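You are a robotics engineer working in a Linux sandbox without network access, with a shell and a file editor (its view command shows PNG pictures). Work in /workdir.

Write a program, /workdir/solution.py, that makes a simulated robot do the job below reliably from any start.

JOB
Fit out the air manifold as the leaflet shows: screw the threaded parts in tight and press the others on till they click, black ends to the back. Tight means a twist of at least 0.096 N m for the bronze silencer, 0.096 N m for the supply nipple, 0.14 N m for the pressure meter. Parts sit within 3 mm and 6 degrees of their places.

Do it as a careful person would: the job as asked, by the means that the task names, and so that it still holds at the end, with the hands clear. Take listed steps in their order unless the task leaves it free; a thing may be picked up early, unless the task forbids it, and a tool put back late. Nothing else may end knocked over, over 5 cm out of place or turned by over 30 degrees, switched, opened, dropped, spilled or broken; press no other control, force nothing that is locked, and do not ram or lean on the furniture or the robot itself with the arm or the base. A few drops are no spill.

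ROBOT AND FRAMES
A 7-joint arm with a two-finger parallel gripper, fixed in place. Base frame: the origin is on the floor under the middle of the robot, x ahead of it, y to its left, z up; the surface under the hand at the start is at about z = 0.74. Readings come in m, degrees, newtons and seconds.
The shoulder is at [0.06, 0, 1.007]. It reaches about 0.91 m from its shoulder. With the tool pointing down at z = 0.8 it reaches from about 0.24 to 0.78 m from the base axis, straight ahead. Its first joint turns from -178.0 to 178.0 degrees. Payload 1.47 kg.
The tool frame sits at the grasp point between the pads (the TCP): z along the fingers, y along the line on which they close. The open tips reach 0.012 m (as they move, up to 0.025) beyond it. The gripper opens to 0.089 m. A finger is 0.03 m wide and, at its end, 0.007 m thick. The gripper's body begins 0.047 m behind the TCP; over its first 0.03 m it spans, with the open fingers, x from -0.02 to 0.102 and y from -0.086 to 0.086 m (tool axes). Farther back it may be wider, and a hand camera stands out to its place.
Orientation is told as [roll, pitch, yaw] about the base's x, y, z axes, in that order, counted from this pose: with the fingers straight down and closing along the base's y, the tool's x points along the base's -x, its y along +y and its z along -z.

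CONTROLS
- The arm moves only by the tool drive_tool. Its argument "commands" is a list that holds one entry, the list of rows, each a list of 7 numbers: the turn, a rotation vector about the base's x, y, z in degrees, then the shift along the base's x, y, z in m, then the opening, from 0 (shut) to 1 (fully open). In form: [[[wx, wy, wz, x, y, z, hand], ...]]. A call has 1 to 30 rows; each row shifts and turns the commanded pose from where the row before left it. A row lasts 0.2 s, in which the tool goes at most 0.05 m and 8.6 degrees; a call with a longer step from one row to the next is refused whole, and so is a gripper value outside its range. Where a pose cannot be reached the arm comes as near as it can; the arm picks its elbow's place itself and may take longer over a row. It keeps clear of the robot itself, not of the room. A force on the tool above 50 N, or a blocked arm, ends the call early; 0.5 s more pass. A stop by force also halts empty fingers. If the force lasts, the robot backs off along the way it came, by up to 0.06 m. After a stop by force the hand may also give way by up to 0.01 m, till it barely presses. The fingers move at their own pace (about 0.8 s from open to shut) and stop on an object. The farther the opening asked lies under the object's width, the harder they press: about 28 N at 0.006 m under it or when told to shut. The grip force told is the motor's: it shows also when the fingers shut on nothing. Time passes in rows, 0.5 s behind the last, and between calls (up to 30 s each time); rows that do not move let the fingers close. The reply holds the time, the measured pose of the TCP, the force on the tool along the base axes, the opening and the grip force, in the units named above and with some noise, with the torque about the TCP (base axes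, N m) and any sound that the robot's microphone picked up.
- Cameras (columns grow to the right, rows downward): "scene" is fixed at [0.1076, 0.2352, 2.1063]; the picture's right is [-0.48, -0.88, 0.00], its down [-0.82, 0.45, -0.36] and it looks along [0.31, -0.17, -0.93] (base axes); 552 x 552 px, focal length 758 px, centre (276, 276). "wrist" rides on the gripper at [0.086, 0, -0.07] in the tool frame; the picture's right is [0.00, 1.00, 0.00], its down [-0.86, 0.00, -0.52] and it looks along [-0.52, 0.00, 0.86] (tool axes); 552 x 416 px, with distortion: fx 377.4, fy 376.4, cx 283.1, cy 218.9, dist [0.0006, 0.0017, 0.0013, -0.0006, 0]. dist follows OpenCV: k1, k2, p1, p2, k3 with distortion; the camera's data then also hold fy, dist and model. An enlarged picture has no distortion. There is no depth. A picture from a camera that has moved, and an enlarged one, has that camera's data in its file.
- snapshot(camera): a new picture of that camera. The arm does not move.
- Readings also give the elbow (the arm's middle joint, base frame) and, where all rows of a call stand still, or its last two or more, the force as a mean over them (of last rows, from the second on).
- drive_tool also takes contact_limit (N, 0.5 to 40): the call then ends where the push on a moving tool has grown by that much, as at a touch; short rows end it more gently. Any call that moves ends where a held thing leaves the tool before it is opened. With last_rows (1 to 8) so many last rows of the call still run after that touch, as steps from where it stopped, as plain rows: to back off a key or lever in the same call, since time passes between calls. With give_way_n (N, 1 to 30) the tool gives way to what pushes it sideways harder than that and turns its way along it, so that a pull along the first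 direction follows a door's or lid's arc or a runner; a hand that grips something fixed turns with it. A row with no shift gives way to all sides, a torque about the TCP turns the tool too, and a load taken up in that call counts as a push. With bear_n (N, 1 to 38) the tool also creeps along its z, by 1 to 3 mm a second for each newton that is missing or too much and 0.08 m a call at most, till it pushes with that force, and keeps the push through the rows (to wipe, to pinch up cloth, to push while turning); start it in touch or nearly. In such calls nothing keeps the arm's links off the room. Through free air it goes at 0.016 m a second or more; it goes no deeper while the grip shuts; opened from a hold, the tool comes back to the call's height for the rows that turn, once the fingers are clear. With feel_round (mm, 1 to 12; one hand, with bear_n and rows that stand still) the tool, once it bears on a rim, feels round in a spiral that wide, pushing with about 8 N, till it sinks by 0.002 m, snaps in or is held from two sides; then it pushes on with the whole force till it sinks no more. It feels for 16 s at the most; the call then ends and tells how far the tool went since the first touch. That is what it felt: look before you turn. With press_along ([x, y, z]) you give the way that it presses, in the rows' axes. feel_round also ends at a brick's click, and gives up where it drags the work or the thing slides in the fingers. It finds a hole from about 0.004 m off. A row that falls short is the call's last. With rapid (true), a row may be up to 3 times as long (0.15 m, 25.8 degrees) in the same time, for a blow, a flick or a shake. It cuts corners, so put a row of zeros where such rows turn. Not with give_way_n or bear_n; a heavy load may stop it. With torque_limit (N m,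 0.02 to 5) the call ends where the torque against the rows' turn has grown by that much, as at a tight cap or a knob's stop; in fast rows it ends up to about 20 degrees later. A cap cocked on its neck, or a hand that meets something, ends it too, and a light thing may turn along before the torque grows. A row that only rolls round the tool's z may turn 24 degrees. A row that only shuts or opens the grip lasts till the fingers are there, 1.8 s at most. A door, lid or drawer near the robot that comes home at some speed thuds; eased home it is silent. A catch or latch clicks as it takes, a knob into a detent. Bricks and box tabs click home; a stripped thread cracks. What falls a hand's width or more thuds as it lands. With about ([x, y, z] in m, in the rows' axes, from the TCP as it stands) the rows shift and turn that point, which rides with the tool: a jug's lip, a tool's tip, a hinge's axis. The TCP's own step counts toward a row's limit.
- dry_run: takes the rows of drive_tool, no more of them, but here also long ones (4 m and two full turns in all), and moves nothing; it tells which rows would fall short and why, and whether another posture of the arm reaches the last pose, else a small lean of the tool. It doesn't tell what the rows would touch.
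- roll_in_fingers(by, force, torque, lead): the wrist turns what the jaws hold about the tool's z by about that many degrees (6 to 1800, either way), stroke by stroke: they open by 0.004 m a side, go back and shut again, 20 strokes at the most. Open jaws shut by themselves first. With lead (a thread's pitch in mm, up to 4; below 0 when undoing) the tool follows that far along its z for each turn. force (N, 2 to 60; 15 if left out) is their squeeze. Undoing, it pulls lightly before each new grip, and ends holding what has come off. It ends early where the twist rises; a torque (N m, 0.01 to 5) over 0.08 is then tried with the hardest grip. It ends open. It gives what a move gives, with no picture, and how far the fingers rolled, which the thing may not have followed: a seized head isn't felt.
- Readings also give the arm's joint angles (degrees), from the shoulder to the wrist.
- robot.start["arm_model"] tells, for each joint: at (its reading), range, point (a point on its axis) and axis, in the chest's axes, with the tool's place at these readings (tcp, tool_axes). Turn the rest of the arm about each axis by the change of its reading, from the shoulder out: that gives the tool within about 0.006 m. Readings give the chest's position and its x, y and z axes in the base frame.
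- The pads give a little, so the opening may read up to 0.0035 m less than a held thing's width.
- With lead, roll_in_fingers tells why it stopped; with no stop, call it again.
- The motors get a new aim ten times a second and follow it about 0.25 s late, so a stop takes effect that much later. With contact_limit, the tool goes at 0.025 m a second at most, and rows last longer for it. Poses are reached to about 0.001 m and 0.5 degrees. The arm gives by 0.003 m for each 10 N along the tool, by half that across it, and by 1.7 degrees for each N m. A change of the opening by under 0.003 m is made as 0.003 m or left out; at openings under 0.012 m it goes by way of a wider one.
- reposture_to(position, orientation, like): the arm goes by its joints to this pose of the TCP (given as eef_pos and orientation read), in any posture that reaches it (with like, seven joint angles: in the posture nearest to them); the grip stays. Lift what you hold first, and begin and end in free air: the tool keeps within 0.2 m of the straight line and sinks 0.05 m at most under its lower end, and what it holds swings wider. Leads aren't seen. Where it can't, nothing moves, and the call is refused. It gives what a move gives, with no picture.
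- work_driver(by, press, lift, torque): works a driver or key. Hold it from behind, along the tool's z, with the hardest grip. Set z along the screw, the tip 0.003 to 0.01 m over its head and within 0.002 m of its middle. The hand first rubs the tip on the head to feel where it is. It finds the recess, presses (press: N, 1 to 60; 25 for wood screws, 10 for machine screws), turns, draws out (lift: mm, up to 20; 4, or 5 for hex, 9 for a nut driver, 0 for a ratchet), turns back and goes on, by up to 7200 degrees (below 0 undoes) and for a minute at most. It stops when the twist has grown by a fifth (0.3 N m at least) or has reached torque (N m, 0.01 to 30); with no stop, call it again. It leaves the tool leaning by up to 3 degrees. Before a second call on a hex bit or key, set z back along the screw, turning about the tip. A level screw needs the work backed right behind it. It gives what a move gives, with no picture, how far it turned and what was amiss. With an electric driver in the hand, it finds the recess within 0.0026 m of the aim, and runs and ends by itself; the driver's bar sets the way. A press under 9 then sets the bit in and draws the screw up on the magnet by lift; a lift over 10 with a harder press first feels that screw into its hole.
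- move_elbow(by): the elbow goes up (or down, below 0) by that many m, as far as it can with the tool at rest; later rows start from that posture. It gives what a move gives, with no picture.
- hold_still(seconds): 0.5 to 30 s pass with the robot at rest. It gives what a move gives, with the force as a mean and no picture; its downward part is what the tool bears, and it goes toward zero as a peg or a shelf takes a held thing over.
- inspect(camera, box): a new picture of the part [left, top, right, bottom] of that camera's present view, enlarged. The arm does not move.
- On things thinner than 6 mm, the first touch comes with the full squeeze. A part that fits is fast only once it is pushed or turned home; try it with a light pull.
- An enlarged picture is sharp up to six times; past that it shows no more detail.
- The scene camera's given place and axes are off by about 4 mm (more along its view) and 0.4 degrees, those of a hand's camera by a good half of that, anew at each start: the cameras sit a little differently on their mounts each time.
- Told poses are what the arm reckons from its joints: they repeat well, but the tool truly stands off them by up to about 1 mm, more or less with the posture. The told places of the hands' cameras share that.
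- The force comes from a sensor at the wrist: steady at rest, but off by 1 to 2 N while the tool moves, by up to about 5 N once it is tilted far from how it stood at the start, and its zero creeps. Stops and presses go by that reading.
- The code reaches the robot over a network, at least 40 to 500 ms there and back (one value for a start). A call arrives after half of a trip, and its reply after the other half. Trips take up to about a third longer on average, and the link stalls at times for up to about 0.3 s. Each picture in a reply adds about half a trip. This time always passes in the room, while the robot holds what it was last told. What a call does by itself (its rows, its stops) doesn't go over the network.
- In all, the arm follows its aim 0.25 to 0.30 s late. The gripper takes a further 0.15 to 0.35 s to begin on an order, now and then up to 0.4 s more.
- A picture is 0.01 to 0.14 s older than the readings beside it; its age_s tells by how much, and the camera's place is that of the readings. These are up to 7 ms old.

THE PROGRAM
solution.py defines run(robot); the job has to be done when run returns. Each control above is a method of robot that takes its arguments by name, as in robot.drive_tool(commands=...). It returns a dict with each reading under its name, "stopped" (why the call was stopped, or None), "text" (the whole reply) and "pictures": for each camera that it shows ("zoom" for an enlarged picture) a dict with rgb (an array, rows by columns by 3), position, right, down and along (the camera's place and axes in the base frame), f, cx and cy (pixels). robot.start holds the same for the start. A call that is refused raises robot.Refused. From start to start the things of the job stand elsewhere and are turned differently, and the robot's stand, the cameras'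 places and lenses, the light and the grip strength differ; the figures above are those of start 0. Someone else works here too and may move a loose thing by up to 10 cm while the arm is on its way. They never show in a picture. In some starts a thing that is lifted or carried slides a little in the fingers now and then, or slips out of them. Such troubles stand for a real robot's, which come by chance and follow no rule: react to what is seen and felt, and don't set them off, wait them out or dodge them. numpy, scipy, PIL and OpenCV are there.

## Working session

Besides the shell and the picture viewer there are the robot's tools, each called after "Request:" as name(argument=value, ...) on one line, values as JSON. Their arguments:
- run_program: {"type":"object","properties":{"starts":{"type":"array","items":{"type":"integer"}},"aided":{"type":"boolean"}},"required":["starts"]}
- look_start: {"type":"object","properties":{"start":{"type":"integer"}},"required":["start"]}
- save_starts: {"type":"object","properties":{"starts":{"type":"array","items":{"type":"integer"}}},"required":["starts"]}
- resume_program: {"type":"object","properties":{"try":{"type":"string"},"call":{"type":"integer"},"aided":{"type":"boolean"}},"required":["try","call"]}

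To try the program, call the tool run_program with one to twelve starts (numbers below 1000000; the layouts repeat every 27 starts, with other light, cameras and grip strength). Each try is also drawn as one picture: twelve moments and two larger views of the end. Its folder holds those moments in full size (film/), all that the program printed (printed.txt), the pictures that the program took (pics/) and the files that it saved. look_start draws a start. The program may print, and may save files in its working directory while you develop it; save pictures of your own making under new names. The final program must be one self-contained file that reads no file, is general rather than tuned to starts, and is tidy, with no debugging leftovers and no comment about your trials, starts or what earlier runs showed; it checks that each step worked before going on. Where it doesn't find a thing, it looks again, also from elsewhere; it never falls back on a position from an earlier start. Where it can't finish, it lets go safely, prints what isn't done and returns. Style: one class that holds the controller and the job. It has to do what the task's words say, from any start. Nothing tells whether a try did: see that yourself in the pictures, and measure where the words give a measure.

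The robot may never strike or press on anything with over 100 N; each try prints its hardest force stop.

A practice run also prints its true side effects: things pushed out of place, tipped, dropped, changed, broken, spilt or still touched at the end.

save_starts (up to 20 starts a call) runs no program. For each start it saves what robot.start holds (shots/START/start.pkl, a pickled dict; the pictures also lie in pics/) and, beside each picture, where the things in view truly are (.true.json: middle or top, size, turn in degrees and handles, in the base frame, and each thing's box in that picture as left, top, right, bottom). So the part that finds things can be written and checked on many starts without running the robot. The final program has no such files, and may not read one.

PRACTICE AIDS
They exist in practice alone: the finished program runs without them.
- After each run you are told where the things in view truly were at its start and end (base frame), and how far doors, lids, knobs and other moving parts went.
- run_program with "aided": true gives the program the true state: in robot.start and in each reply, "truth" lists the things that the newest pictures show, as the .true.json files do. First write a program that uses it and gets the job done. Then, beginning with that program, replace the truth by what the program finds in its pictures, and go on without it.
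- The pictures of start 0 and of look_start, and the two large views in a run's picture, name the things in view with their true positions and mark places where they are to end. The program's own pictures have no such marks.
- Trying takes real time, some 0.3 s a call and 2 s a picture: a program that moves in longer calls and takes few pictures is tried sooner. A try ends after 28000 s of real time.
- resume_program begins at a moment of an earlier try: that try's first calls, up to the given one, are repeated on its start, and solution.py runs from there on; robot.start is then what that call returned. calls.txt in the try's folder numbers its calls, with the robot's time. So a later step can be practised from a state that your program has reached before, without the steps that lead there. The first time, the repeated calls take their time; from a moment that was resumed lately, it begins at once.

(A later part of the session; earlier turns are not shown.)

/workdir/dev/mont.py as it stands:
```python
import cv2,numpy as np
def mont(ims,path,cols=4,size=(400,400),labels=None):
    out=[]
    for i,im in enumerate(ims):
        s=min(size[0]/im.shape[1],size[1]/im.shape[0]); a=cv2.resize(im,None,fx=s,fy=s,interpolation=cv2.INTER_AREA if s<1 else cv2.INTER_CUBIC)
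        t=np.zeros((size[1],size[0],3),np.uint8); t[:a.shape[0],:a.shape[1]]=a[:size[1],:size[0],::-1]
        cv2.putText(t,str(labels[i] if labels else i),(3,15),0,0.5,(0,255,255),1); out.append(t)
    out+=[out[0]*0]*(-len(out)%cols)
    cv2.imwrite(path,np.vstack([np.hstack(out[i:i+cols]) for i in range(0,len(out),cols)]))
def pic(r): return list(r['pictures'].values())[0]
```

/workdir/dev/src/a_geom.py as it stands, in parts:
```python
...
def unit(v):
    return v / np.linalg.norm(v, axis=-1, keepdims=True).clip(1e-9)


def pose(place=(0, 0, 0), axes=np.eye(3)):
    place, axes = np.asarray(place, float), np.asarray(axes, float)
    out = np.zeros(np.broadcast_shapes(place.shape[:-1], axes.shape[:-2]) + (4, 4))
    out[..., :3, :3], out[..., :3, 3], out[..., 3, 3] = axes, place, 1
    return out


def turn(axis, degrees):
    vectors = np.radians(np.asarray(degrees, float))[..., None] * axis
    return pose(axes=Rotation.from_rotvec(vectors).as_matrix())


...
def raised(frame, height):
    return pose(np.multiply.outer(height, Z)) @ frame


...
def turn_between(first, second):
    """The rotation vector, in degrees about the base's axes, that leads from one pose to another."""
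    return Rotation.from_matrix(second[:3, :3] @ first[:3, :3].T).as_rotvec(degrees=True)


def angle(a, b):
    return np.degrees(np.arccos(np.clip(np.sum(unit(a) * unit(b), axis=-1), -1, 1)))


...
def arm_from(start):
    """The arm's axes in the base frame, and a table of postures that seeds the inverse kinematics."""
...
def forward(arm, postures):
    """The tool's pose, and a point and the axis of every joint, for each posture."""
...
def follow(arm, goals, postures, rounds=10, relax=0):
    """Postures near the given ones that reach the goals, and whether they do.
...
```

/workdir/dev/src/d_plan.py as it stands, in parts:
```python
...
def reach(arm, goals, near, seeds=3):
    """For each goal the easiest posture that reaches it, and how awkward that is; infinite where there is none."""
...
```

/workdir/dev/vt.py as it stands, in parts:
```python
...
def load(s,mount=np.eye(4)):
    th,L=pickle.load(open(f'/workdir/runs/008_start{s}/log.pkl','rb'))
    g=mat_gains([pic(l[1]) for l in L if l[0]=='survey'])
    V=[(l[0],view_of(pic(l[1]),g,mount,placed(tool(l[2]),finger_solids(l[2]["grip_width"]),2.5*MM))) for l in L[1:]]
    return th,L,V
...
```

```bash
cd /workdir; cat dev/src/c_vision.py
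```

```text
from b_models import *
#---


# ---------------------------------------------------------------- pictures

MAT_COLOUR = np.array([70.0, 84.0, 75.0])
HUES = dict(red=(2, 14, 0.17), orange=(34, 12, 0.22), brass=(66, 26, 0.2), yellow=(77, 14, 0.4),
            green=(142, 16, 0.31), blue=(245, 28, 0.15))
CUBE = np.array(np.meshgrid([-1, 1], [-1, 1], [-1, 1])).reshape(3, -1).T
NOTHING = np.zeros((0, 4, 4)), np.zeros((0, 4))


def ramp(values, zero, one):
    return np.clip((values - zero) / (one - zero), 0, 1)


def tones(rgb):
    """Brightness, redness and yellowness."""
    red, green, blue = np.moveaxis(rgb, -1, 0)
    value = np.maximum(np.maximum(red, green), blue)
    return value, (red - green) / (value + 12), (green - blue) / (value + 12)


def likeness(colour, rgb):
    """From 0 to 1, how well pixels pass for a colour."""
    value, a, b = tones(rgb)
    strength = np.hypot(a, b)
    if colour in HUES:
        hue, width, least = HUES[colour]
        off = np.abs((np.degrees(np.arctan2(b, a)) - hue + 180) % 360 - 180)
        return ramp(off, 1.5 * width, width) * ramp(strength, 0.75 * least, 1.25 * least)
    if colour == 'mat':
        return ramp(-a, 0.04, 0.08) * ramp(b, -0.08, -0.02)
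    neutral = ramp(strength, 0.2, 0.12) * ramp(-a, 0.11, 0.05)
    if colour == 'white':
        return neutral * ramp(value, 65, 115)
    if colour == 'black':
        return np.maximum(neutral * ramp(value, 105, 70), ramp(value, 28, 18))
    return neutral if colour == 'grey' else np.maximum(neutral, 0.6 * ramp(strength, 0.4, 0.3))


def contrast(colour, inner, outer):
    """How much two sets of pixels differ, for an edge with that colour on its inner side."""
    red, green, blue = np.moveaxis(outer - inner, -1, 0)
    light = (red + green + blue) / 3
    change = np.sqrt(0.3 * light ** 2 + 2 * (red - green) ** 2 + (green - blue) ** 2)
    return change * (light > 0) if colour == 'shade' else change


def edge_evidence(colour, inner, outer):
    level = (tones(inner)[0] + tones(outer)[0]) / 2
    alike = 0 if colour in ('shade', 'metal', 'grey') else likeness(colour, outer)
    return likeness(colour, inner) * (1 - 0.5 * alike) * ramp(contrast(colour, inner, outer) / (level + 20), 0.03, 0.16)


def mat_gains(pictures):
    """The factors that give the bench mat, which fills most of a wide picture, its usual colour."""
    pixels = np.concatenate([picture['rgb'][::4, ::4].reshape(-1, 3) for picture in pictures]).astype(float)
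    return MAT_COLOUR / np.median(pixels[pixels[:, 1] > 1.08 * pixels[:, 0]], axis=0)


def view_of(picture, gains, mount=np.eye(4), hand=None):
    """A picture with its camera; `mount` corrects the camera's told place and `hand` is what blocks its sight."""
    axes = Rotation.from_matrix(np.transpose([picture['right'], picture['down'], picture['along']])).as_matrix()
    focal, centre = np.array([picture['f'], picture.get('fy', picture['f'])]), np.array([picture['cx'], picture['cy']]) - 0.5
    rgb = picture['rgb']
    if picture.get('dist') is not None:
        matrix = np.array([[focal[0], 0, centre[0]], [0, focal[1], centre[1]], [0, 0, 1]])
        rgb = cv2.undistort(rgb, matrix, np.array(picture['dist']))
    rgb = cv2.GaussianBlur(np.float32(rgb * gains), (0, 0), 0.7)
    return Record(rgb=rgb, frame=pose(picture['position'], axes) @ mount, focal=focal, centre=centre, hand=hand)


def project(view, points):
    local = (points - view.frame[:3, 3]) @ view.frame[:3, :3]
    return local[..., :2] / local[..., 2:].clip(0.01) * view.focal + view.centre


def rays(view, pixels):
    flat = (pixels - view.centre) / view.focal
    return np.concatenate([flat, np.ones_like(flat[..., :1])], axis=-1) @ view.frame[:3, :3].T


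def on_level(view, pixel, heights):
    ray = rays(view, np.asarray(pixel, float))
    return view.frame[:3, 3] + ray * ((heights - view.frame[2, 3]) / ray[..., 2])[..., None]


def in_picture(view, pixels, border=2):
    return np.all((pixels > border) & (pixels < np.array(view.rgb.shape[1::-1]) - 1 - border), axis=-1)


def first_hits(eyes, points, solids):
    """How far in front of each point the line of sight enters each solid; minus infinity where it misses it."""
    frames, sizes = solids
    axes = np.float32(frames[:, :3, :3].transpose(1, 2, 0).reshape(3, -1))
    start = (np.float32(points) @ axes).reshape(len(points), 3, -1) - np.float32(inverse(frames)[:, :3, 3].T * -1)
    way = (np.float32(unit(points - eyes)) @ axes).reshape(start.shape) + np.float32(1e-9)
    half, radius = np.float32(sizes[:, :3] + sizes[:, 3:] * [1, 1, 0]).T, np.float32(sizes[:, 3])
    middle, span = -start / way, half / np.abs(way)
    enter, leave = (middle - span).max(axis=1), (middle + span).min(axis=1)
    flat = way[:, 0] ** 2 + way[:, 1] ** 2
    middle = -(start[:, 0] * way[:, 0] + start[:, 1] * way[:, 1]) / flat
    square = middle ** 2 - (start[:, 0] ** 2 + start[:, 1] ** 2 - radius ** 2) / flat
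    span = np.where(radius > 0, np.sqrt(square.clip(0)), np.inf)
    enter, leave = np.maximum(enter, middle - span), np.minimum(leave, middle + span)
    return np.where(enter < leave, -enter, -np.inf)


def in_sight(view, points, others=None):
    """Which points lie in the picture, with neither the hand nor the other solids before them."""
    seen = in_picture(view, project(view, points))
    for solids in (view.hand, others):
        if solids is not None and seen.any():
            seen[seen] = first_hits(view.frame[:3, 3], points[seen], solids).max(axis=1) < 0.7 * MM
    return seen


def outline(shape, frames, view):
    """For each pose of a model, the edge points that show as a border of their colour.

    Returns the pose's and the point's number, the point in the base frame, and the direction out of its piece."""
    eyes = (inverse(frames) @ view.frame[:, 3])[:, :3]
    facing = [eyes @ face.T > np.sum(face * shape.points, axis=1) for face in shape.faces.transpose(1, 0, 2)]
    crease = facing[0] & facing[1] & shape.creased
    which, index = np.nonzero((facing[0] != facing[1]) | crease)
    points, own = shape.points[index], shape.piece[index]
    out = unit(np.cross(points - eyes[which], shape.tangents[index]))
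    out[np.sum(out * shape.faces[index].sum(axis=1), axis=1) < 0] *= -1
    hits = first_hits(eyes[which], points + 0.3 * MM * out, shape.solids)
    hits[np.arange(len(own)), own] = -np.inf
    merges = (shape.colours[:, None] == shape.colours)[own] & (hits > -np.inf) & ~shape.creased[index, None]
    keep = ~np.any(merges | (hits > 1.2 * MM), axis=1)
    which, axes = which[keep], frames[which[keep], :3, :3]
    return which, index[keep], (axes @ points[keep, :, None])[..., 0] + frames[which, :3, 3], (axes @ out[keep, :, None])[..., 0]


def sample(rgb, pixels):
    return cv2.remap(rgb, *np.float32(np.moveaxis(pixels, -1, 0)), cv2.INTER_LINEAR, borderMode=cv2.BORDER_REPLICATE)


def find_edges(shape, frame, view, reach, others=None):
    """Looks across the model's outline, up to `reach` either way, for the edges that the picture shows."""
    _, index, points, out = outline(shape, frame[None], view)
    seen = in_sight(view, points, others)
    if seen.sum() < 5:
        return None
    index, points, out = index[seen], points[seen], out[seen]
    pixel = np.linalg.norm(points - view.frame[:3, 3], axis=1) / view.focal[0]
    pitch = np.maximum(reach / 6, 0.6 * pixel)
    steps = np.arange(-9, 10)
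    profile = sample(view.rgb, project(view, points[:, None] + (pitch[:, None] * steps)[..., None] * out[:, None]))
    evidence, slope = np.zeros((2, len(points), 13))
    colours = shape.colours[shape.piece[index]]
    for colour in set(colours):
        rows = profile[colours == colour]
        evidence[colours == colour] = edge_evidence(colour, rows[:, :-6], rows[:, 6:])
        slope[colours == colour] = contrast(colour, rows[:, 2:-4], rows[:, 4:-2])
    inner = slope[:, 1:-1]
    peaks = (inner >= slope[:, :-2]) & (inner > slope[:, 2:])
    merit = peaks * evidence[:, 1:-1] * np.sqrt(inner / slope.max(axis=1, keepdims=True).clip(1e-6))
    best = (merit * np.exp(-(steps[4:-4] / 6) ** 2)).argmax(axis=1)
    before, top, after = (slope[np.arange(len(points)), best + k] for k in range(3))
    offsets = (best - 5 + (0.5 * (after - before) / (2 * top - before - after).clip(1e-6)).clip(-0.5, 0.5)) * pitch
    return Record(points=points, out=out, offsets=offsets, pitch=pitch, index=index,
                  merit=merit[np.arange(len(points)), best], lengths=shape.lengths[index])


def fit(shape, frame, views, spread, reaches=(3, 2, 1.2, 0.8), axes=np.eye(3), others=None, calibrate=False):
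    """Moves a model till its outline lies on the pictures' edges.

    `spread` tells how far it may be off along and about the given axes (mm, degrees). With `calibrate` the
    camera's mount is corrected as well. Returns the pose, the share of the outline that is confirmed, the
    confirmed length less a charge for the rest, and the mount's correction."""
    units = np.repeat([MM, np.radians(1)], 3)
    prior = (np.append(spread, np.repeat([3, 0.4], 3) if calibrate else np.full(6, 1e-4)) * np.tile(units, 2)) ** -2.0
    total, mount, share, gain = np.zeros(12), np.eye(4), 0.0, 0.0
    for reach in reaches:
        centre, rows, found = carry(frame, shape.middle), [], []
        for view in views:
            view = Record(**{**vars(view), 'frame': view.frame @ mount})
            edges = find_edges(shape, frame, view, reach * MM, others)
            if edges:
                found.append(edges)
                rows.append(np.hstack([edges.out @ axes, np.cross(edges.points - centre, edges.out) @ axes,
                                       -edges.out @ view.frame[:3, :3], np.zeros_like(edges.out)]))
                rows[-1][:, 9:] = -np.cross(edges.points - view.frame[:3, 3], edges.out) @ view.frame[:3, :3]
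        if not found:
            break
        rows = np.concatenate(rows)
        offsets, pitch, merit, lengths = (np.concatenate([getattr(edges, name) for edges in found])
                                          for name in ('offsets', 'pitch', 'merit', 'lengths'))
        weights = merit / (pitch + 0.1 * MM) ** 2 * min(1, 30 * len(found) / len(rows))
        step = np.zeros(12)
        for scale in (4, 2.5, 1.5, 1.5):
            robust = weights / (1 + ((offsets - rows @ step) / (scale * pitch)) ** 2) ** 2
            step = np.linalg.solve(rows.T @ (rows * robust[:, None]) + np.diag(prior),
                                   rows.T @ (robust * offsets) - prior * total)
        total += step
        about = pose(centre, axes)
        frame, mount = about @ nudge(step[:6]) @ inverse(about) @ frame, mount @ nudge(step[6:])
        confirmed = ramp(merit, 0.1, 0.5) * ramp(np.abs(offsets - rows @ step) / np.maximum(pitch, 0.25 * MM), 3, 1.5)
        share, gain = confirmed @ lengths / lengths.sum(), (confirmed - 0.35) @ lengths
    return Record(frame=frame, share=share, gain=gain, mount=mount)


def guesses(shape, frames, view, slack, count=3):
    """The likeliest few of many poses of a model, each moved level by up to `slack` to where it suits best."""
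    middle = carry(frames[0], shape.middle)
    scale = view.focal[0] / np.linalg.norm(middle - view.frame[:3, 3])
    step = max(1.0, 0.025 * shape.size * scale)
    play = int(slack * scale / step + 1)
    half = int(1.1 * shape.size * scale / step) + play
    corner = project(view, middle) - half * step
    blurred = cv2.blur(view.rgb, (int(step) | 1,) * 2)
    grid = np.moveaxis(np.mgrid[:2 * half + 1, :2 * half + 1][::-1], 0, -1) * step + corner
    shifted = np.array([sample(blurred, grid + 1.5 * step * np.array([np.cos(way), np.sin(way)]))
                        for way in np.arange(12) * np.pi / 6])
    seen = in_sight(view, on_level(view, grid[::3, ::3].reshape(-1, 2), middle[2])).reshape(len(grid[::3]), -1)
    seen = cv2.resize(np.float32(seen), grid.shape[:2], interpolation=cv2.INTER_NEAREST)
    names, numbers = np.unique(shape.colours, return_inverse=True)
    maps = np.array([(edge_evidence(name, np.roll(shifted, 6, axis=0), shifted) - 0.35) * seen for name in names], np.float32)
    windows = np.lib.stride_tricks.sliding_window_view(maps, (2 * play + 1,) * 2, axis=(2, 3))
    which, index, points, out = outline(shape, frames, view)
    pixels = project(view, points)
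    across = project(view, points + MM * out) - pixels
    way = np.rint(np.arctan2(across[:, 1], across[:, 0]) * 6 / np.pi).astype(int) % 12
    column, row = np.rint((pixels - corner) / step - play).astype(int).clip(0, windows.shape[2] - 1).T
    votes = windows[numbers[shape.piece[index]], way, row, column].reshape(len(which), -1)
    scores = csr_matrix((np.float32(shape.lengths[index]), (which, np.arange(len(which)))), (len(frames), len(which))) @ votes
    chosen = []
    for k in np.argsort(-scores.max(axis=1)):
        if all(np.abs(frames[k, :3, :3] - other[:3, :3]).max() > 0.4 for other in chosen):
            centre = carry(frames[k], shape.middle)
            shift = (np.array(divmod(scores[k].argmax(), 2 * play + 1))[::-1] - play) * step
            chosen.append(pose(on_level(view, project(view, centre) + shift, centre[2]) - centre) @ frames[k])
            if len(chosen) == count:
                break
    return chosen


def spots(view, colour, radius, level, others=None):
    """The pixels at the middle of patches of a colour that are at least about that large, off the known solids."""
    size = radius * view.focal[0] / np.linalg.norm(on_level(view, view.centre, level) - view.frame[:3, 3])
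    shrink = max(1.0, size / 2.5)
    small = cv2.resize(view.rgb, None, fx=1 / shrink, fy=1 / shrink, interpolation=cv2.INTER_AREA)
    mask = np.float32(likeness(colour, small))
    for frame, sizes in zip(*joined([solids for solids in (view.hand, others) if solids is not None] + [NOTHING])):
        corners = carry(frame, CUBE * (sizes[:3] + sizes[3] * np.array([0.9, 0.9, 0])))
        if np.any((corners - view.frame[:3, 3]) @ view.frame[:3, 2] > 0.02):
            cv2.fillConvexPoly(mask, cv2.convexHull(np.int32(project(view, corners) / shrink)), 0)
    cover = sum(weight * cv2.GaussianBlur(mask, (0, 0), width * size / shrink, borderType=cv2.BORDER_CONSTANT)
                for weight, width in ((1, 0.8), (0.3, 2)))
    rows, columns = np.nonzero((cover > 0.42) & (cover == cv2.dilate(cover, np.ones((9, 9)))))
    pixels = (np.stack([columns, rows], axis=1)[np.argsort(-cover[rows, columns])] + 0.5) * shrink - 0.5
    apart = [k for k, pixel in enumerate(pixels) if np.all(np.linalg.norm(pixels[:k] - pixel, axis=1) > 1.5 * size)]
    return pixels[apart]


def poses_at(view, pixel, rests, anchor, yaw_step):
    """The resting poses, turned every way, with the anchor point where that pixel shows it."""
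    frames = (turn(Z, np.arange(0, 360, yaw_step))[:, None] @ rests).reshape(-1, 4, 4)
    anchors = (frames @ np.append(anchor, 1))[:, :3]
    return pose(on_level(view, pixel, anchors[:, 2]) - anchors) @ frames


def find_fixture(shape, views, rest, colour, radius, anchor, slack):
    """The best match for a large thing that stands on the bench."""
    fits, coarse = [], shape.size / MM / 25
    for view in views:
        for pixel in spots(view, colour, radius, carry(rest, anchor)[2])[:5]:
            if within_reach(on_level(view, pixel, carry(rest, anchor)[2]), 1.2):
                rough = guesses(shape, poses_at(view, pixel, rest[None], anchor, 4), view, slack, 1)[0]
                frames = poses_at(view, project(view, carry(rough, anchor)), rest[None], anchor, 4)
                fits += [fit(shape, frame, [view], (30, 30, 3, 0.3, 0.3, 8), (coarse, coarse / 2, 3))
                         for frame in guesses(shape, frames, view, slack / 3, 2)]
    fits = [fit(shape, found.frame, views, (9, 9, 5, 0.3, 0.3, 3), (9, 6, 4))
            for found in sorted(fits, key=lambda found: -found.gain)[:4]]
    return max(fits, key=lambda found: found.gain, default=None)


def within_reach(point, distance=1.0):
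    return point[0] > 0.15 and np.hypot(point[0], point[1]) < distance


def match_part(kind, view, pixel, level, others):
    """The best few fits of a part that rests on that level, about where the pixel shows it."""
    frames = poses_at(view, pixel, raised(kind.rests, level), kind.anchor, 7.5)
    return [fit(kind.shape, frame, [view], (4, 4, 1, 2, 2, 6), (3, 1.5, 1), others=others)
            for frame in guesses(kind.shape, frames, view, 0.4 * kind.shape.size)]


def bench_outline(views, level):
    """The polygon round all that the pictures show of the bench mat."""
    points = []
    for view in views:
        mask = cv2.erode(np.uint8(likeness('mat', cv2.blur(view.rgb, (5, 5))) > 0.9), np.ones((7, 7)))
        patches = cv2.findContours(mask, cv2.RETR_EXTERNAL, cv2.CHAIN_APPROX_SIMPLE)[0]
        if patches:
            points.append(on_level(view, max(patches, key=cv2.contourArea)[:, 0], level))
    return cv2.convexHull(np.float32(np.concatenate(points)[:, :2]))


def inside(polygon, point):
    return cv2.pointPolygonTest(polygon, (float(point[0]), float(point[1])), True)


def find_parts(kinds, views, level, bench, others):
    """The parts of these kinds that the pictures show on the bench, apart from the known solids."""
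    found, known = [], placed(np.eye(4), others, 2 * MM)
    for kind in kinds:
        for view in views:
            masked = known
            for pixel in spots(view, kind.colour, kind.radius, level + 0.01, known):
                point = on_level(view, pixel, level + 0.012)
                if within_reach(point) and inside(bench, point) > 0.02 and (
                        masked is known or in_sight(view, point[None], known)[0]):
                    best = max(match_part(kind, view, pixel, level, others), key=lambda match: match.gain)
                    solids = placed(best.frame, kind.shape.solids)
                    if best.gain > 0.3 * kind.shape.size and clearance(solids, others)[0] > -6 * MM:
                        overall = fit(kind.shape, best.frame, views, (2, 2, 1, 1, 1, 3), (2, 1.5), others=others)
                        found.append(Record(kind=kind, frame=best.frame, gain=best.gain + overall.gain))
                        if best.share > 0.75 and best.gain > 1.4 * kind.shape.size:
                            known = joined([known, solids])
    return found


def distinct(found, wanted):
    """The matches that explain the most, no two in the same room and no more of a kind than are wanted."""
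    kept, wanted = [], list(wanted)
    for match in sorted(found, key=lambda match: -match.gain):
        solids = placed(match.frame, match.kind.shape.solids)
        if match.kind.name in wanted and all(
                clearance(solids, placed(other.frame, other.kind.shape.solids))[0] > -4 * MM for other in kept):
            kept.append(match)
            wanted.remove(match.kind.name)
    return kept
```

```bash
cd /workdir; cat dev/devrun.py dev/exp2.py dev/lg.sh dev/p1.py dev/kv.py; cat solution.py; ls runs | tail -12
```

```text
import sys,os; sys.path.insert(0,'/workdir/dev/src')
import e_job
from e_job import *
import traceback
class Dev(ManifoldJob):
    n=0
    def keep(self,tag,view,*items):
        self.n+=1; os.makedirs('k',exist_ok=True)
        t=self.reply['t']
        pickle.dump((Record(**{**vars(view),'rgb':np.uint8(view.rgb.clip(0,255)+.5)}),[([k for k,v in {**MODELS,'M':MANIFOLD,'H':HOLDER}.items() if v is s][0],f) for s,f in items],self.tool),open(f'k/{t:07.1f}_{self.n:03d}_{tag}.pkl','wb'))
def go(robot,steps=None,patch=None,cls=Dev):
    sys.stdout=open('out.txt','w',buffering=1)
    s=int(os.getcwd().split('start')[-1])
    job=cls(robot); job.number=s
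    if patch: patch(job,s)
    try:
        job.run(*([[STEPS[i] for i in (steps(s) if callable(steps) else steps)]] if steps is not None else []))
    except Exception: traceback.print_exc(file=sys.stdout)
    job.trace('END cpu',time.process_time())
import devrun
from devrun import *
class Exp(Dev):
    def snapshot(self):
        r=super().snapshot(); self.shots.append(r); return r
    def run(self):
        self.shots=[]
        self.survey()
        pickle.dump((self.shots,self.gains,self.mount),open('shots.pkl','wb'))
        for p in sorted(self.loose,key=lambda p:p.frame[1,3]):
            try: self.study(p)
            except Exception as e: print('ERR',e)
        pickle.dump((self.manifold,self.holder,self.fixtures,self.bench,self.level,[(p.kind.name,p.frame) for p in self.loose]),open('world.pkl','wb'))
        rng=np.random.default_rng(self.number); log=[]
        for i in range(30):
            while 1:
                p=[rng.uniform(.3,.75),rng.uniform(-.55,.55),rng.uniform(.83,.9)]
                lean=rng.choice([-30,-25,0,30,53,59,59,64]); G=pose(p)@turn(Z,rng.uniform(0,360))@pose(axes=FINGERS_DOWN)@turn(Y,-lean)
                q,c=reach(self.arm,G[None],self.posture)
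                if c[0]<3 and self.room(q)[0]>.025: break
            try: cs=self.route(q[0])
            except RuntimeError: continue
            stops=np.concatenate([np.linspace(a, b, int(np.abs(a - b)[:6].max() / 1.2) + 2)[1:] for a, b in zip(cs, cs[1:])])
            for stop,tool in zip(stops,forward(self.arm,stops)[0]):
                q0=self.posture
                try:
                    self.note(self.robot.reposture_to(position=tool[:3, 3].tolist(), orientation=Rotation.from_matrix(tool[:3, :3] @ FINGERS_DOWN).as_euler('xyz', degrees=True).tolist(),like=np.degrees(stop).tolist()))
                    log.append((q0,stop,self.posture,None))
                except self.robot.Refused as e:
                    log.append((q0,stop,None,str(e))); break
        pickle.dump(log,open('moves.pkl','wb'))
def go(robot): devrun.go(robot,None,None,Exp)
#!/bin/bash
# usage: lg.sh run starts... ; env G = grep -v pattern
r=$1; shift
for s in "$@"; do echo "#### $s"; sed "s/; the commanded pose is now the measured one//; s/the tool went since the first touch/went/; s/stopped in row [0-9]*: it sank and bears again, or is held from two sides/SANK/; s/, /,/g; s/  */ /g; s/stopped: the twist at the wrist rose to the torque asked for/TIGHT/" /workdir/runs/${r}_start$s/out.txt | grep -v -E "${G:-^$}" | cut -c1-${W:-300}; done
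from vt import *
W=pickle.load(open('worlds.pkl','rb'))
for s in (S if len(sys.argv)<2 else eval(sys.argv[1])):
    st=pickle.load(open(f'/workdir/shots/{s}/start.pkl','rb')); arm=arm_from(st); q=np.radians(st['joint angles'])
    m,h,l,B,parts=W[s]; level=.74; parts=list(parts)
    fixed=joined([placed(m,MANIFOLD_SOLIDS),placed(h,HOLDER_SOLIDS),placed(l@inverse(LEAFLET_LEAN),LEAFLET_SOLIDS,6*MM)])
    done=[]; line=[]; t0=time.time()
    for name,x,y in STEPS:
        c=[i for i,p in enumerate(parts) if p[0]==name]
        if not c: continue
        k=KINDS[name]; frame=parts.pop(c[0])[1]; seat=m@pose([x*MM,y*MM,0])
        frame=raised(frame,level-carry(frame,k.shape.corners)[:,2].min())
        ob=joined([fixed]+[placed(f,KINDS[n].shape.solids,1.5*MM) for n,f in parts]+done); floor=level; txt=name+':'
        for move in range(5):
            got=None
            for purpose in('fit','stand','lay'):
                gs=grasps(arm,q,k,frame,purpose,floor,level,ob)
                if not gs: continue
                sites=seat[None] if purpose=='fit' else h@pose([[a*MM,b*MM,0] for a,b in (WIDE_HOLES if k.torque else NARROW_HOLES)]) if purpose=='stand' and k.stem else free_spots(level,B,ob,frame[:3,3])
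                for g in gs[:6]:
                    ps=placings(arm,g.posture,k,purpose,g.hand,g.width,sites,level,ob)
                    if ps: got=(purpose,g,ps[0],sites[ps[0].site]); break
                if got: break
            if not got: txt+='FAIL'; break
            purpose,g,p,site=got
            txt+=f'{purpose[0]}{g.width/MM:.0f}/{angle(g.hand[:3,2],-Z):.0f}({g.cost:.1f},{p.cost:.1f})'
            frame=p.frame; floor=site[2,3]; q=p.posture
            if purpose=='fit': break
        done.append(placed(seat,k.shape.solids)); line.append(txt)
    print(s,f'{time.time()-t0:.0f}s',' '.join(line))
# usage: kv.py cols size file-or-glob...
from vt import *
import glob
def show(files,cols=4,size=380,out='/workdir/tmp/a.png',dots=True):
    ims=[];lab=[]
    for f in files:
        v,items,T=pickle.load(open(f,'rb')); v.rgb=np.float32(v.rgb)
        im=draw(v,[({**MODELS,'M':MANIFOLD,'H':HOLDER}[n],fr) for n,fr in items] if dots else [])
        h,w=im.shape[:2]; m=max(h,w); im=cv2.copyMakeBorder(im,0,m-h,0,m-w,0)
        ims.append(im); lab.append(f.split('start')[1].split('/')[0]+' '+f.split('/')[-1][:-4].lstrip('0'))
    mont(ims,out,cols,(size,size),lab)
if __name__=='__main__':
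    show([f for g in sys.argv[3:] for f in sorted(glob.glob(g))],int(sys.argv[1]),abs(int(sys.argv[2])),dots=int(sys.argv[2])>0)
import sys; sys.path.insert(0,'/workdir/dev')
import exp2
def run(robot):
    exp2.go(robot)
010_start24
010_start26
010_start8
010_start9
011_start0
011_start12
011_start13
011_start2
011_start4
011_start5
011_start6
011_start7
```

```bash
cd /workdir/dev; cat > m1.py <<'E'
from vt import *
import glob
np.set_printoptions(linewidth=200,suppress=True,precision=0)
n=0;r=0
for d in sorted(glob.glob('/workdir/runs/011_start*')):
    log=pickle.load(open(d+'/moves.pkl','rb'))
    s=int(d.split('start')[1])
    st=pickle.load(open(f'/workdir/shots/{s}/start.pkl','rb')); arm=arm_from(st)
    for q0,q1,got,why in log:
        n+=1
        if why or np.abs(got-q1).max()>.2:
            r+=1
            path=np.linspace(q0,q1,30); T=forward(arm,path)[0][:,:3,3]
            a,b=T[0],T[-1]; u=unit(b-a); dev=np.linalg.norm((T-a)-np.outer(((T-a)@u).clip(0,np.linalg.norm(b-a)),u),axis=1).max()
            print(s,np.degrees(q0),np.degrees(q1),None if got is None else np.degrees(got),f'dev {dev:.3f} sink {min(a[2],b[2])-T[:,2].min():.3f}',(why or '')[-60:])
print(n,r)
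print(st['arm_model']['range'])
E
python m1.py; grep -h -E "study|ERR|found" /workdir/runs/011_start*/out.txt | awk '{print}' | cut -c1-130 | grep -v -E "shares 0\.[6-9]|shares 1" 
```

```text
12 [-14.   4.  -0. 138.  83.  43. -58.] [-49.   1.   2. 144. 142.  28.  24.] [-30.   1. -17. 144. 142.  28.  25.] dev 0.050 sink 0.000 
12 [ 47.  -1.   7. 147.  54.  -2.  62.] [ 61.  -3.   2. 146. -14.  27.   8.] [ 48.  -3.  14. 146. -13.  26.   7.] dev 0.034 sink 0.000 
4 [ 10.   2.  -3. 139.  35.  55.  48.] [-21.  -2.  -2. 142.  -0.  40.  58.] [ -6.  -2. -17. 142.  -2.  40.  59.] dev 0.020 sink 0.007 
7 [ -8.   7.   4. 131.  -0.  53.  15.] [ 44.   4.   2. 138. -34.  56. 138.] [ 32.   4.  14. 138. -34.  57. 138.] dev 0.012 sink 0.004 
450 4
[[-175.0, 175.0], [-116.0, 118.0], [-175.0, 175.0], [-3.0, 181.0], [-175.0, 175.0], [-95.0, 178.0], [-175.0, 175.0]]
   36.1 found 13
   42.0 found 13
   42.1 found 13
   75.3 study fitting shares 0.54 0.6 tilt 89.33 at [391.38, -250.13, 750.66] low 1.89
   84.1 study fitting shares 0.57 0.64 tilt 90.29 at [547.45, -212.96, 748.53] low -0.23
   35.1 found 13
   67.0 study nipple shares 0.56 0.53 tilt 89.25 at [711.06, -398.92, 750.57] low -0.01
   32.9 found 13
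   41.0 study nipple shares 0.51 0.49 tilt 90.95 at [598.92, -413.14, 749.94] low -0.27
   39.6 found 13
   78.4 study nipple shares 0.58 0.57 tilt 90.03 at [771.69, -255.53, 749.94] low 0.34
   39.0 found 13
   43.2 found 13
```

```bash
cd /workdir/runs; grep -l "no way there" 0*/out.txt; for d in $(grep -l "no way there" 0*/out.txt | xargs -n1 dirname); do echo "## $d"; grep -B6 "no way there" $d/out.txt | cut -c1-200 | head -24; done; head -5 010_start8/calls.txt | cut -c1-400
```

```text
009_start23/out.txt
010_start10/out.txt
010_start24/out.txt
010_start26/out.txt
010_start8/out.txt
010_start9/out.txt
## 009_start23
   78.4    held shares 0.92 0.92 shift [-0.58, -1.41, -0.05] turn [-0.21, -0.53, -0.14] slid-steady [-0.5, 0.01, 0.55]
   82.9    bench True [0.15, 0.04, -0.66] [0.0, -0.1, 0.5]
   86.1 plan stopper stand w 16.0 theta 31.0 lean 59.0 costs 4.84 1.39 early 4.85
   99.3    hover share 1.0 shift [-0.55, -0.22, 0.06] [-0.01, 0.07, -0.17]
  103.5    down [0.2, 0.14, 0.17] None [0.3, -0.2, 0.7]
  104.9    grip 16.1 [0.5, -0.1, 1.1]
stopper: it found no way there; nothing moved
## 010_start10
   77.4    held shares 0.92 0.91 shift [0.57, -0.22, 0.02] turn [0.46, 0.71, 0.3] slid-steady [0.95, 0.05, -0.89]
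   81.6    bench True [0.02, -0.19, -0.5] [0.5, -0.6, 0.6]
   84.8 plan silencer stand w 16.0 theta 38.0 lean 59.0 costs 11.71 2.44 early 0.0
   95.9    hover share 0.99 shift [-2.77, -0.3, -0.16] [0.01, -0.01, 0.37]
   99.9    down [0.24, -0.58, 0.39] None [0.4, -1.0, -0.4]
  101.5    grip 15.1 [0.3, -1.7, 0.0]
silencer: it found no way there; nothing moved
## 010_start24
  401.2    held shares 0.87 0.88 shift [-0.3, -1.1, -0.27] turn [-0.78, -0.33, -1.09] slid-steady [0.06, 0.01, -0.11]
  404.9    bench True [-0.2, -0.02, 0.75] [0.4, 0.1, 0.6]
  408.4 plan green stand w 62.0 theta 31.0 lean 59.0 costs 3.5 0.68 early 0.0
  420.6    hover share 0.98 shift [0.36, -1.55, -0.33] [0.17, 0.1, -0.41]
  424.3    down [0.25, 0.1, -0.37] None [0.1, 0.4, 0.6]
  425.8    grip 62.0 [0.1, 1.0, 1.0]
green: it found no way there; nothing moved
## 010_start26
   42.9 ===== ('silencer', 37, -110) cpu 8.93
   54.2 study silencer shares 0.94 0.93 tilt 96.66 at [656.36, -156.24, 749.65] low -0.36
   54.2 plan silencer stand w 16.0 theta 43.66 lean 53.0 costs 3.82 2.35 early 0.0
   62.9    hover share 0.99 shift [-0.1, -0.55, 0.07] [0.0, 0.02, 0.0]
   67.5    down [-0.12, -0.48, -0.18] None [0.4, -0.2, 0.3]
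   69.1    grip 15.1 [0.2, -0.3, 0.3]
silencer: it found no way there; nothing moved
--
  102.1    held shares 0.99 1.0 shift [0.14, -1.09, 0.07] turn [-0.83, -0.36, -0.09] slid-steady [0.05, -0.01, -0.04]
  106.2    bench True [0.19, 0.04, -0.18] [-0.1, -0.2, 0.5]
  109.3 plan silencer stand w 16.0 theta 38.0 lean 59.0 costs 3.4 2.42 early 0.0
  118.8    hover share 0.99 shift [1.77, -0.61, -0.04] [-0.01, 0.01, 0.0]
  122.6    down [0.32, -0.09, -0.02] None [0.2, -0.4, 0.4]
  124.2    grip 15.1 [0.1, -0.3, 0.6]
silencer: it found no way there; nothing moved
## 010_start8
  101.6    held shares 0.94 0.95 shift [-0.37, 0.31, 0.12] turn [-0.14, -0.44, 0.49] slid-steady [-1.21, -0.05, 1.28]
  106.0    bench True [0.26, 0.65, 0.0] [0.1, 0.1, 0.1]
  109.2 plan silencer stand w 16.0 theta 38.0 lean 59.0 costs 11.95 2.37 early 0.0
  120.0    hover share 0.98 shift [0.09, 0.6, -0.01] [-0.0, -0.01, 0.19]
  124.1    down [-0.16, 0.31, 0.14] None [-0.4, 0.3, 0.7]
  125.7    grip 15.5 [-0.2, 0.4, 0.8]
silencer: it found no way there; nothing moved
--
  415.4    held shares 0.87 0.88 shift [-2.97, -0.29, -0.56] turn [0.08, 0.14, 1.35] slid-steady [-0.87, -0.07, 0.78]
  419.8    bench True [0.23, 0.27, -0.44] [-0.2, -0.3, 0.5]
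  423.1 plan stopper stand w 16.0 theta 31.0 lean 59.0 costs 12.29 1.44 early 5.3
  435.9    hover share 1.0 shift [-0.03, 3.71, 0.06] [0.01, 0.09, 1.31]
  440.0    down [0.04, -0.13, -0.35] None [-0.3, 0.3, 1.1]
  441.7    grip 16.0 [-0.2, 0.2, 1.1]
stopper: it found no way there; nothing moved
## 010_start9
nipple: the nipple is not where it was
   85.9 study nipple shares 0.58 0.6 tilt 90.42 at [399.26, -521.67, 750.06] low -0.29
   85.9 plan nipple stand w 22.0 theta 26.42 lean 64.0 costs 12.93 2.28 early 6.24
   94.4    hover share 0.6 shift [-0.02, -0.14, -0.02] [0.04, 0.03, -0.31]
   97.7    down [-0.34, -0.4, -0.43] None [-0.2, 0.5, -0.4]
   99.0    grip 22.1 [0.3, 0.5, 0.3]
nipple: it found no way there; nothing moved
1 3.6 s reposture_to
2 4.9 s hold_still
3 5.2 s snapshot
4 7.7 s reposture_to
5 9.0 s hold_still
```

```bash
cd /workdir/runs; awk '$2>66 && $2<80' 010_start26/calls.txt; ls 010_start26; awk '$2>97 && $2<106' 010_start9/calls.txt;  awk '$2>424 && $2<433' 010_start24/calls.txt
```

```text
44 67.5 s drive_tool
45 69.1 s drive_tool
46 70.9 s drive_tool
47 72.7 s drive_tool
48 74.0 s drive_tool
49 75.9 s reposture_to
50 77.7 s reposture_to
51 79.1 s hold_still
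52 79.3 s inspect
calls.txt
film
film.png
k
out.txt
pics
printed.txt
solution.py
74 97.7 s drive_tool
75 99.0 s drive_tool
76 100.6 s drive_tool
77 101.7 s reposture_to
78 103.1 s drive_tool
79 104.3 s drive_tool
244 424.3 s drive_tool
245 425.8 s drive_tool
246 427.6 s drive_tool
247 428.7 s reposture_to
248 429.8 s drive_tool
249 431.1 s drive_tool
250 432.9 s reposture_to
```

```bash
cd /workdir/dev; cat > exp3.py <<'E'
from devrun import *
def go(robot):
    sys.stdout=open('out.txt','w',buffering=1)
    np.set_printoptions(linewidth=200,suppress=True,precision=0)
    st=pickle.load(open('/workdir/shots/26/start.pkl','rb')); arm=arm_from(st)
    r=robot.hold_still(seconds=.5); q0=np.radians(r['joint angles']); print(r['text'])
    def rp(q):
        T=forward(arm,q[None])[0][0]
        try:
            r=robot.reposture_to(position=T[:3, 3].tolist(), orientation=Rotation.from_matrix(T[:3, :3] @ FINGERS_DOWN).as_euler('xyz', degrees=True).tolist(),like=np.degrees(q).tolist())
            return np.array(r['joint angles'])
        except robot.Refused as e: return None
    T0=forward(arm,q0[None])[0]
    tests=[follow(arm,raised(T0,h),q0[None])[0][0] for h in (.02,.09)]
    for j in range(7):
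        for d in (-20,20,-60,60):
            q=q0.copy(); q[j]+=np.radians(d); T=forward(arm,q[None])[0]
            h=max(0,.86-T[0,2,3]); q,ok=follow(arm,raised(T,h),q[None],20)
            if ok[0] and j in(0,4,5,6): tests.append(q[0])
    for q in tests:
        g=rp(q); print(np.degrees(q0),np.degrees(q),g,np.round(forward(arm,q[None])[0][0][:3,3]*1000))
        if g is not None:
            b=rp(q0)
            if b is None: print('  back refused'); q0=np.radians(g)
E
cat > ../solution.py <<'E'
import sys; sys.path.insert(0,'/workdir/dev')
import exp3
def run(robot):
    exp3.go(robot)
E
```

```text
(no output)
```

Request:
resume_program(try="010_start26", call=46, aided=true)

```text
start 26: the program ran to its end; ended at 137 s after 35 calls; force stops 0; side effects: vb silencer1 is still touched; picture: runs/012_start26/film.png
truly, at the start (base frame, m): red solenoid valve middle [0.581, 0.52, 0.752], turned 48.0 degrees; green solenoid valve middle [0.504, 0.279, 0.752], turned -140.0 degrees; blue solenoid valve middle [0.65, 0.282, 0.752], turned -85.0 degrees; blanking plate middle [0.335, 0.337, 0.749], turned 114.0 degrees; hose fitting middle [0.699, -0.257, 0.748], turned -96.0 degrees; hose fitting middle [0.432, 0.058, 0.748], turned 1.0 degrees; hose fitting middle [0.333, -0.17, 0.748], turned -4.0 degrees; port stopper middle [0.77, -0.376, 0.748], turned 54.0 degrees; bronze silencer middle [0.361, -0.111, 0.749], turned 118.0 degrees; bronze silencer middle [0.655, -0.156, 0.749], turned -160.0 degrees; supply nipple middle [0.673, -0.094, 0.75], turned 176.0 degrees; pressure meter middle [0.455, -0.056, 0.76], turned 86.0 degrees; regulator cap middle [0.48, 0.468, 0.752], turned 165.0 degrees; valve block leaflet middle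 [0.824, 0.032, 0.873], turned -92.0 degrees
truly, at the end (base frame, m): red solenoid valve middle [0.581, 0.52, 0.752], turned 48.0 degrees; green solenoid valve middle [0.504, 0.279, 0.752], turned -140.0 degrees; blue solenoid valve middle [0.65, 0.282, 0.752], turned -85.0 degrees; blanking plate middle [0.335, 0.337, 0.749], turned 114.0 degrees; hose fitting middle [0.699, -0.257, 0.748], turned -96.0 degrees; hose fitting middle [0.432, 0.058, 0.748], turned 1.0 degrees; hose fitting middle [0.333, -0.17, 0.748], turned -4.0 degrees; port stopper middle [0.77, -0.376, 0.748], turned 54.0 degrees; bronze silencer middle [0.361, -0.111, 0.749], turned 118.0 degrees; bronze silencer middle [0.657, -0.157, 0.787], turned -161.0 degrees; supply nipple middle [0.688, -0.038, 0.75], turned 176.0 degrees; pressure meter middle [0.455, -0.056, 0.76], turned 86.0 degrees; regulator cap middle [0.48, 0.468, 0.752], turned 165.0 degrees; valve block leaflet middle [0.824, 0.032, 0.873], turned -92.0 degrees
```

```bash
cd /workdir/runs; cat 012_start26/out.txt
```

```text
t: 72.7
eef_pos: [0.6339, -0.1647, 0.8089]
orientation: [-0.1, 52.8, -160.3]
contact_force: [0.2, -0.1, -0.2]
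mean force: [0.31, -0.07, -0.19]
ft_torque: [-0.01, 0.08, 0.05]
grip_width: 0.0151
gripper_force: 27.8
joint angles: [-19.7, 27.5, -3.7, 118.5, 105.7, 35.4, -136.7]
elbow: [0.23, -0.064, 1.2429]
chest position: [0.0001, -0.0001, 1.0071]
chest axes: [[1.0, 0.0, 0.0], [0.0, 1.0, 0.0], [0.0, 0.0, 1.0]]
[ -20.   28.   -4.  119.  106.   35. -137.] [ -19.   25.   -4.  119.  103.   35. -133.] [ -19.   25.   -4.  119.  103.   35. -133.] [ 634. -165.  829.]
[ -20.   28.   -4.  119.  106.   35. -137.] [ -19.   16.   -4.  121.   92.   33. -121.] [ -18.   16.   -5.  121.   92.   34. -120.] [ 634. -165.  899.]
[ -20.   28.   -4.  119.  106.   35. -137.] [ -39.   21.   -4.  120.   98.   34. -128.] [ -38.   21.   -5.  120.   99.   34. -128.] [ 543. -352.  860.]
[ -20.   28.   -4.  119.  106.   35. -137.] [   1.   21.   -4.  120.   98.   34. -128.] [   1.   21.   -4.  120.   99.   34. -128.] [656.  41. 860.]
[ -20.   28.   -4.  119.  106.   35. -137.] [ -79.   21.   -4.  120.   98.   34. -128.] [ -77.   21.   -6.  120.   98.   35. -127.] [ 204. -580.  860.]
[ -20.   28.   -4.  119.  106.   35. -137.] [  41.   21.   -4.  120.   98.   34. -128.] [  39.   21.   -3.  120.   98.   34. -128.] [490. 415. 860.]
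[ -20.   28.   -4.  119.  106.   35. -137.] [ -18.   19.   -5.  121.   76.   37. -125.] [ -17.   19.   -7.  120.   77.   37. -126.] [ 614. -154.  860.]
[ -20.   28.   -4.  119.  106.   35. -137.] [ -20.   23.   -3.  119.  121.   33. -131.] [ -20.   23.   -3.  119.  121.   33. -131.] [ 649. -185.  860.]
[ -20.   28.   -4.  119.  106.   35. -137.] [ -17.   16.   -8.  118.   37.   45. -127.] [ -16.   16.  -10.  118.   37.   46. -127.] [ 566. -160.  860.]
[ -20.   28.   -4.  119.  106.   35. -137.] [ -20.   25.   -4.  119.  165.   33. -136.] [ -18.   25.   -6.  118.  165.   33. -135.] [ 655. -236.  860.]
[ -20.   28.   -4.  119.  106.   35. -137.] [ -20.   17.   -3.  123.   84.   14. -115.] [ -20.   17.   -3.  123.   84.   14. -115.] [ 589. -240.  860.]
[ -20.   28.   -4.  119.  106.   35. -137.] [ -20.   27.   -4.  119.  105.   55. -136.] [ -20.   27.   -3.  119.  105.   55. -136.] [659. -92. 860.]
[ -20.   28.   -4.  119.  106.   35. -137.] [ -27.   24.    3.  114.  117.  -29. -152.] [ -28.   24.    5.  114.  116.  -30. -151.] [ 460. -356.  860.]
[ -20.   28.   -4.  119.  106.   35. -137.] [ -20.   28.   -4.  119.  106.   95. -137.] [ -20.   28.   -3.  118.  106.   95. -137.] [637.  19. 990.]
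[ -20.   28.   -4.  119.  106.   35. -137.] [ -19.   21.   -4.  120.   98.   34. -148.] [ -17.   21.   -6.  120.   98.   34. -148.] [ 634. -165.  860.]
[ -20.   28.   -4.  119.  106.   35. -137.] [ -19.   21.   -4.  120.   98.   34. -108.] [ -19.   21.   -4.  120.   98.   34. -108.] [ 634. -165.  860.]
[ -20.   28.   -4.  119.  106.   35. -137.] [-19.  21.  -4. 120.  98.  34. -68.] [-19.  21.  -4. 120.  98.  34. -68.] [ 634. -165.  860.]
```

```bash
cd /workdir/dev; grep fixtures ../runs/010_start26/out.txt; cat > exp3.py <<'E'
from devrun import *
def go(robot):
    sys.stdout=open('out.txt','w',buffering=1)
    np.set_printoptions(linewidth=200,suppress=True,precision=0)
    st=pickle.load(open('/workdir/shots/26/start.pkl','rb')); arm=arm_from(st)
    r=robot.hold_still(seconds=.5); q0=np.radians(r['joint angles'])
    def rp(q):
        T=forward(arm,q[None])[0][0]
        try:
            r=robot.reposture_to(position=T[:3, 3].tolist(), orientation=Rotation.from_matrix(T[:3, :3] @ FINGERS_DOWN).as_euler('xyz', degrees=True).tolist(),like=np.degrees(q).tolist())
            return np.array(r['joint angles'])
        except robot.Refused as e: return None
    rng=np.random.default_rng(1)
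    for held in (1,0):
      for i in range(22):
        G=pose([.6,.3,.85])@turn(Z,rng.uniform(0,360))@pose(axes=FINGERS_DOWN)@turn(Y,44)
        q,c=reach(arm,G[None],q0)
        if c[0]>4: continue
        q=q[0]; n=int(np.abs(q0-q)[:6].max()/1.2)+1; q=q0+(q-q0)/n
        T=forward(arm,np.linspace(q0,q,20))[0]
        if T[:,2,3].min()<.80: continue
        g=rp(q); print(held,np.degrees(q-q0),g is not None,np.round(T[-1][:3,3]*1000),'tilt max',np.round(angle(T[:,:3,2],-Z).max()),'turn',np.round(np.linalg.norm(turn_between(T[0],T[-1]))))
        if g is not None:
            b=rp(q0)
            if b is None: print('  back refused'); q0=np.radians(g)
      if held: robot.drive_tool(commands=[[[0,0,0,0,0,-.0125,0]]*3+[[0]*6+[.4]]*3+[[0,0,0,0,0,.0125,.4]]*3]); rng=np.random.default_rng(1)
E
```

```text
   42.9 fixtures 0.93 0.92 0.68 [566.49, 50.22, 776.76] [565.94, -271.85, 758.81] mount [-0.87, 0.61, 0.66]
```

Request:
resume_program(try="010_start26", call=46, aided=true)

```text
start 26: the program ran to its end; ended at 204 s after 54 calls; force stops 0; side effects: none; picture: runs/013_start26/film.png
truly, at the start (base frame, m): red solenoid valve middle [0.581, 0.52, 0.752], turned 48.0 degrees; green solenoid valve middle [0.504, 0.279, 0.752], turned -140.0 degrees; blue solenoid valve middle [0.65, 0.282, 0.752], turned -85.0 degrees; blanking plate middle [0.335, 0.337, 0.749], turned 114.0 degrees; hose fitting middle [0.699, -0.257, 0.748], turned -96.0 degrees; hose fitting middle [0.432, 0.058, 0.748], turned 1.0 degrees; hose fitting middle [0.333, -0.17, 0.748], turned -4.0 degrees; port stopper middle [0.77, -0.376, 0.748], turned 54.0 degrees; bronze silencer middle [0.361, -0.111, 0.749], turned 118.0 degrees; bronze silencer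 middle [0.655, -0.156, 0.749], turned -160.0 degrees; supply nipple middle [0.673, -0.094, 0.75], turned 176.0 degrees; pressure meter middle [0.455, -0.056, 0.76], turned 86.0 degrees; regulator cap middle [0.48, 0.468, 0.752], turned 165.0 degrees; valve block leaflet middle [0.824, 0.032, 0.873], turned -92.0 degrees
truly, at the end (base frame, m): red solenoid valve middle [0.581, 0.52, 0.752], turned 48.0 degrees; green solenoid valve middle [0.504, 0.279, 0.752], turned -140.0 degrees; blue solenoid valve middle [0.65, 0.282, 0.752], turned -85.0 degrees; blanking plate middle [0.335, 0.337, 0.749], turned 114.0 degrees; hose fitting middle [0.699, -0.257, 0.748], turned -96.0 degrees; hose fitting middle [0.432, 0.058, 0.748], turned 1.0 degrees; hose fitting middle [0.333, -0.17, 0.748], turned -4.0 degrees; port stopper middle [0.77, -0.376, 0.748], turned 54.0 degrees; bronze silencer middle [0.361, -0.111, 0.749], turned 118.0 degrees; bronze silencer middle [0.744, 0.029, 0.749], turned 8.0 degrees; supply nipple middle [0.688, -0.038, 0.75], turned 176.0 degrees; pressure meter middle [0.455, -0.056, 0.76], turned 86.0 degrees; regulator cap middle [0.48, 0.468, 0.752], turned 165.0 degrees; valve block leaflet middle [0.87, 0.043, 0.873], turned -84.0 degrees
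```

```bash
cd /workdir/runs; cat 013_start26/out.txt
```

```text
1 [ 21.   7.   1. -16. -49.  15.  87.] True [649. 107. 806.] tilt max 53.0 turn 51.0
1 [ 35.  15.  -1. -28.  14. -46.  28.] True [737.  22. 819.] tilt max 53.0 turn 25.0
1 [ 36.  16.   2. -39. -60.  40.  13.] True [600. 300. 850.] tilt max 56.0 turn 99.0
1 [ 35.  18.  -1. -34.  16. -50.  28.] True [752.  13. 825.] tilt max 53.0 turn 28.0
1 [ 39.   4.   2. -16. -45.  16.  21.] True [600. 300. 850.] tilt max 53.0 turn 72.0
1 [ 21.   6.   1. -13. -50.  13.  87.] True [641.  99. 802.] tilt max 53.0 turn 50.0
1 [ 31.   9.   9. -25. -56.  24.  19.] True [600. 300. 850.] tilt max 54.0 turn 85.0
1 [ 21.   8.   1. -17. -48.  16.  87.] True [654. 110. 808.] tilt max 53.0 turn 52.0
1 [ 34.  10.   1. -20.   8. -41.  30.] True [711.  45. 810.] tilt max 53.0 turn 20.0
1 [ 33.  19.   3. -36.  13. -52.  29.] True [759.  24. 826.] tilt max 53.0 turn 27.0
1 [ 21.  13.   1. -26. -46.  22.  89.] True [682. 129. 822.] tilt max 54.0 turn 54.0
1 [ 39.   3.   2. -15. -44.  15.  21.] True [600. 300. 850.] tilt max 53.0 turn 71.0
1 [ 21.  10.   1. -21. -47.  20.  88.] True [666. 122. 815.] tilt max 53.0 turn 53.0
0 [ 21.   7.   1. -16. -49.  15.  87.] True [649. 107. 806.] tilt max 53.0 turn 51.0
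0 [ 35.  15.  -1. -28.  14. -46.  28.] True [737.  22. 819.] tilt max 53.0 turn 25.0
0 [ 36.  16.   2. -39. -60.  40.  13.] True [600. 300. 850.] tilt max 56.0 turn 99.0
0 [ 35.  18.  -1. -34.  16. -50.  28.] True [752.  13. 825.] tilt max 53.0 turn 28.0
0 [ 39.   4.   2. -16. -45.  16.  21.] True [600. 300. 850.] tilt max 53.0 turn 72.0
0 [ 21.   6.   1. -13. -50.  13.  87.] True [641.  99. 802.] tilt max 53.0 turn 50.0
0 [ 31.   9.   9. -25. -56.  24.  19.] True [600. 300. 850.] tilt max 54.0 turn 85.0
0 [ 21.   8.   1. -17. -48.  16.  87.] True [654. 110. 808.] tilt max 53.0 turn 52.0
0 [ 34.  10.   1. -20.   8. -41.  30.] True [711.  45. 810.] tilt max 53.0 turn 20.0
0 [ 33.  19.   3. -36.  13. -52.  29.] True [759.  24. 826.] tilt max 53.0 turn 27.0
0 [ 21.  13.   1. -26. -46.  22.  89.] True [682. 129. 822.] tilt max 54.0 turn 54.0
0 [ 39.   3.   2. -15. -44.  15.  21.] True [600. 300. 850.] tilt max 53.0 turn 71.0
0 [ 21.  10.   1. -21. -47.  20.  88.] True [666. 122. 815.] tilt max 53.0 turn 53.0
```

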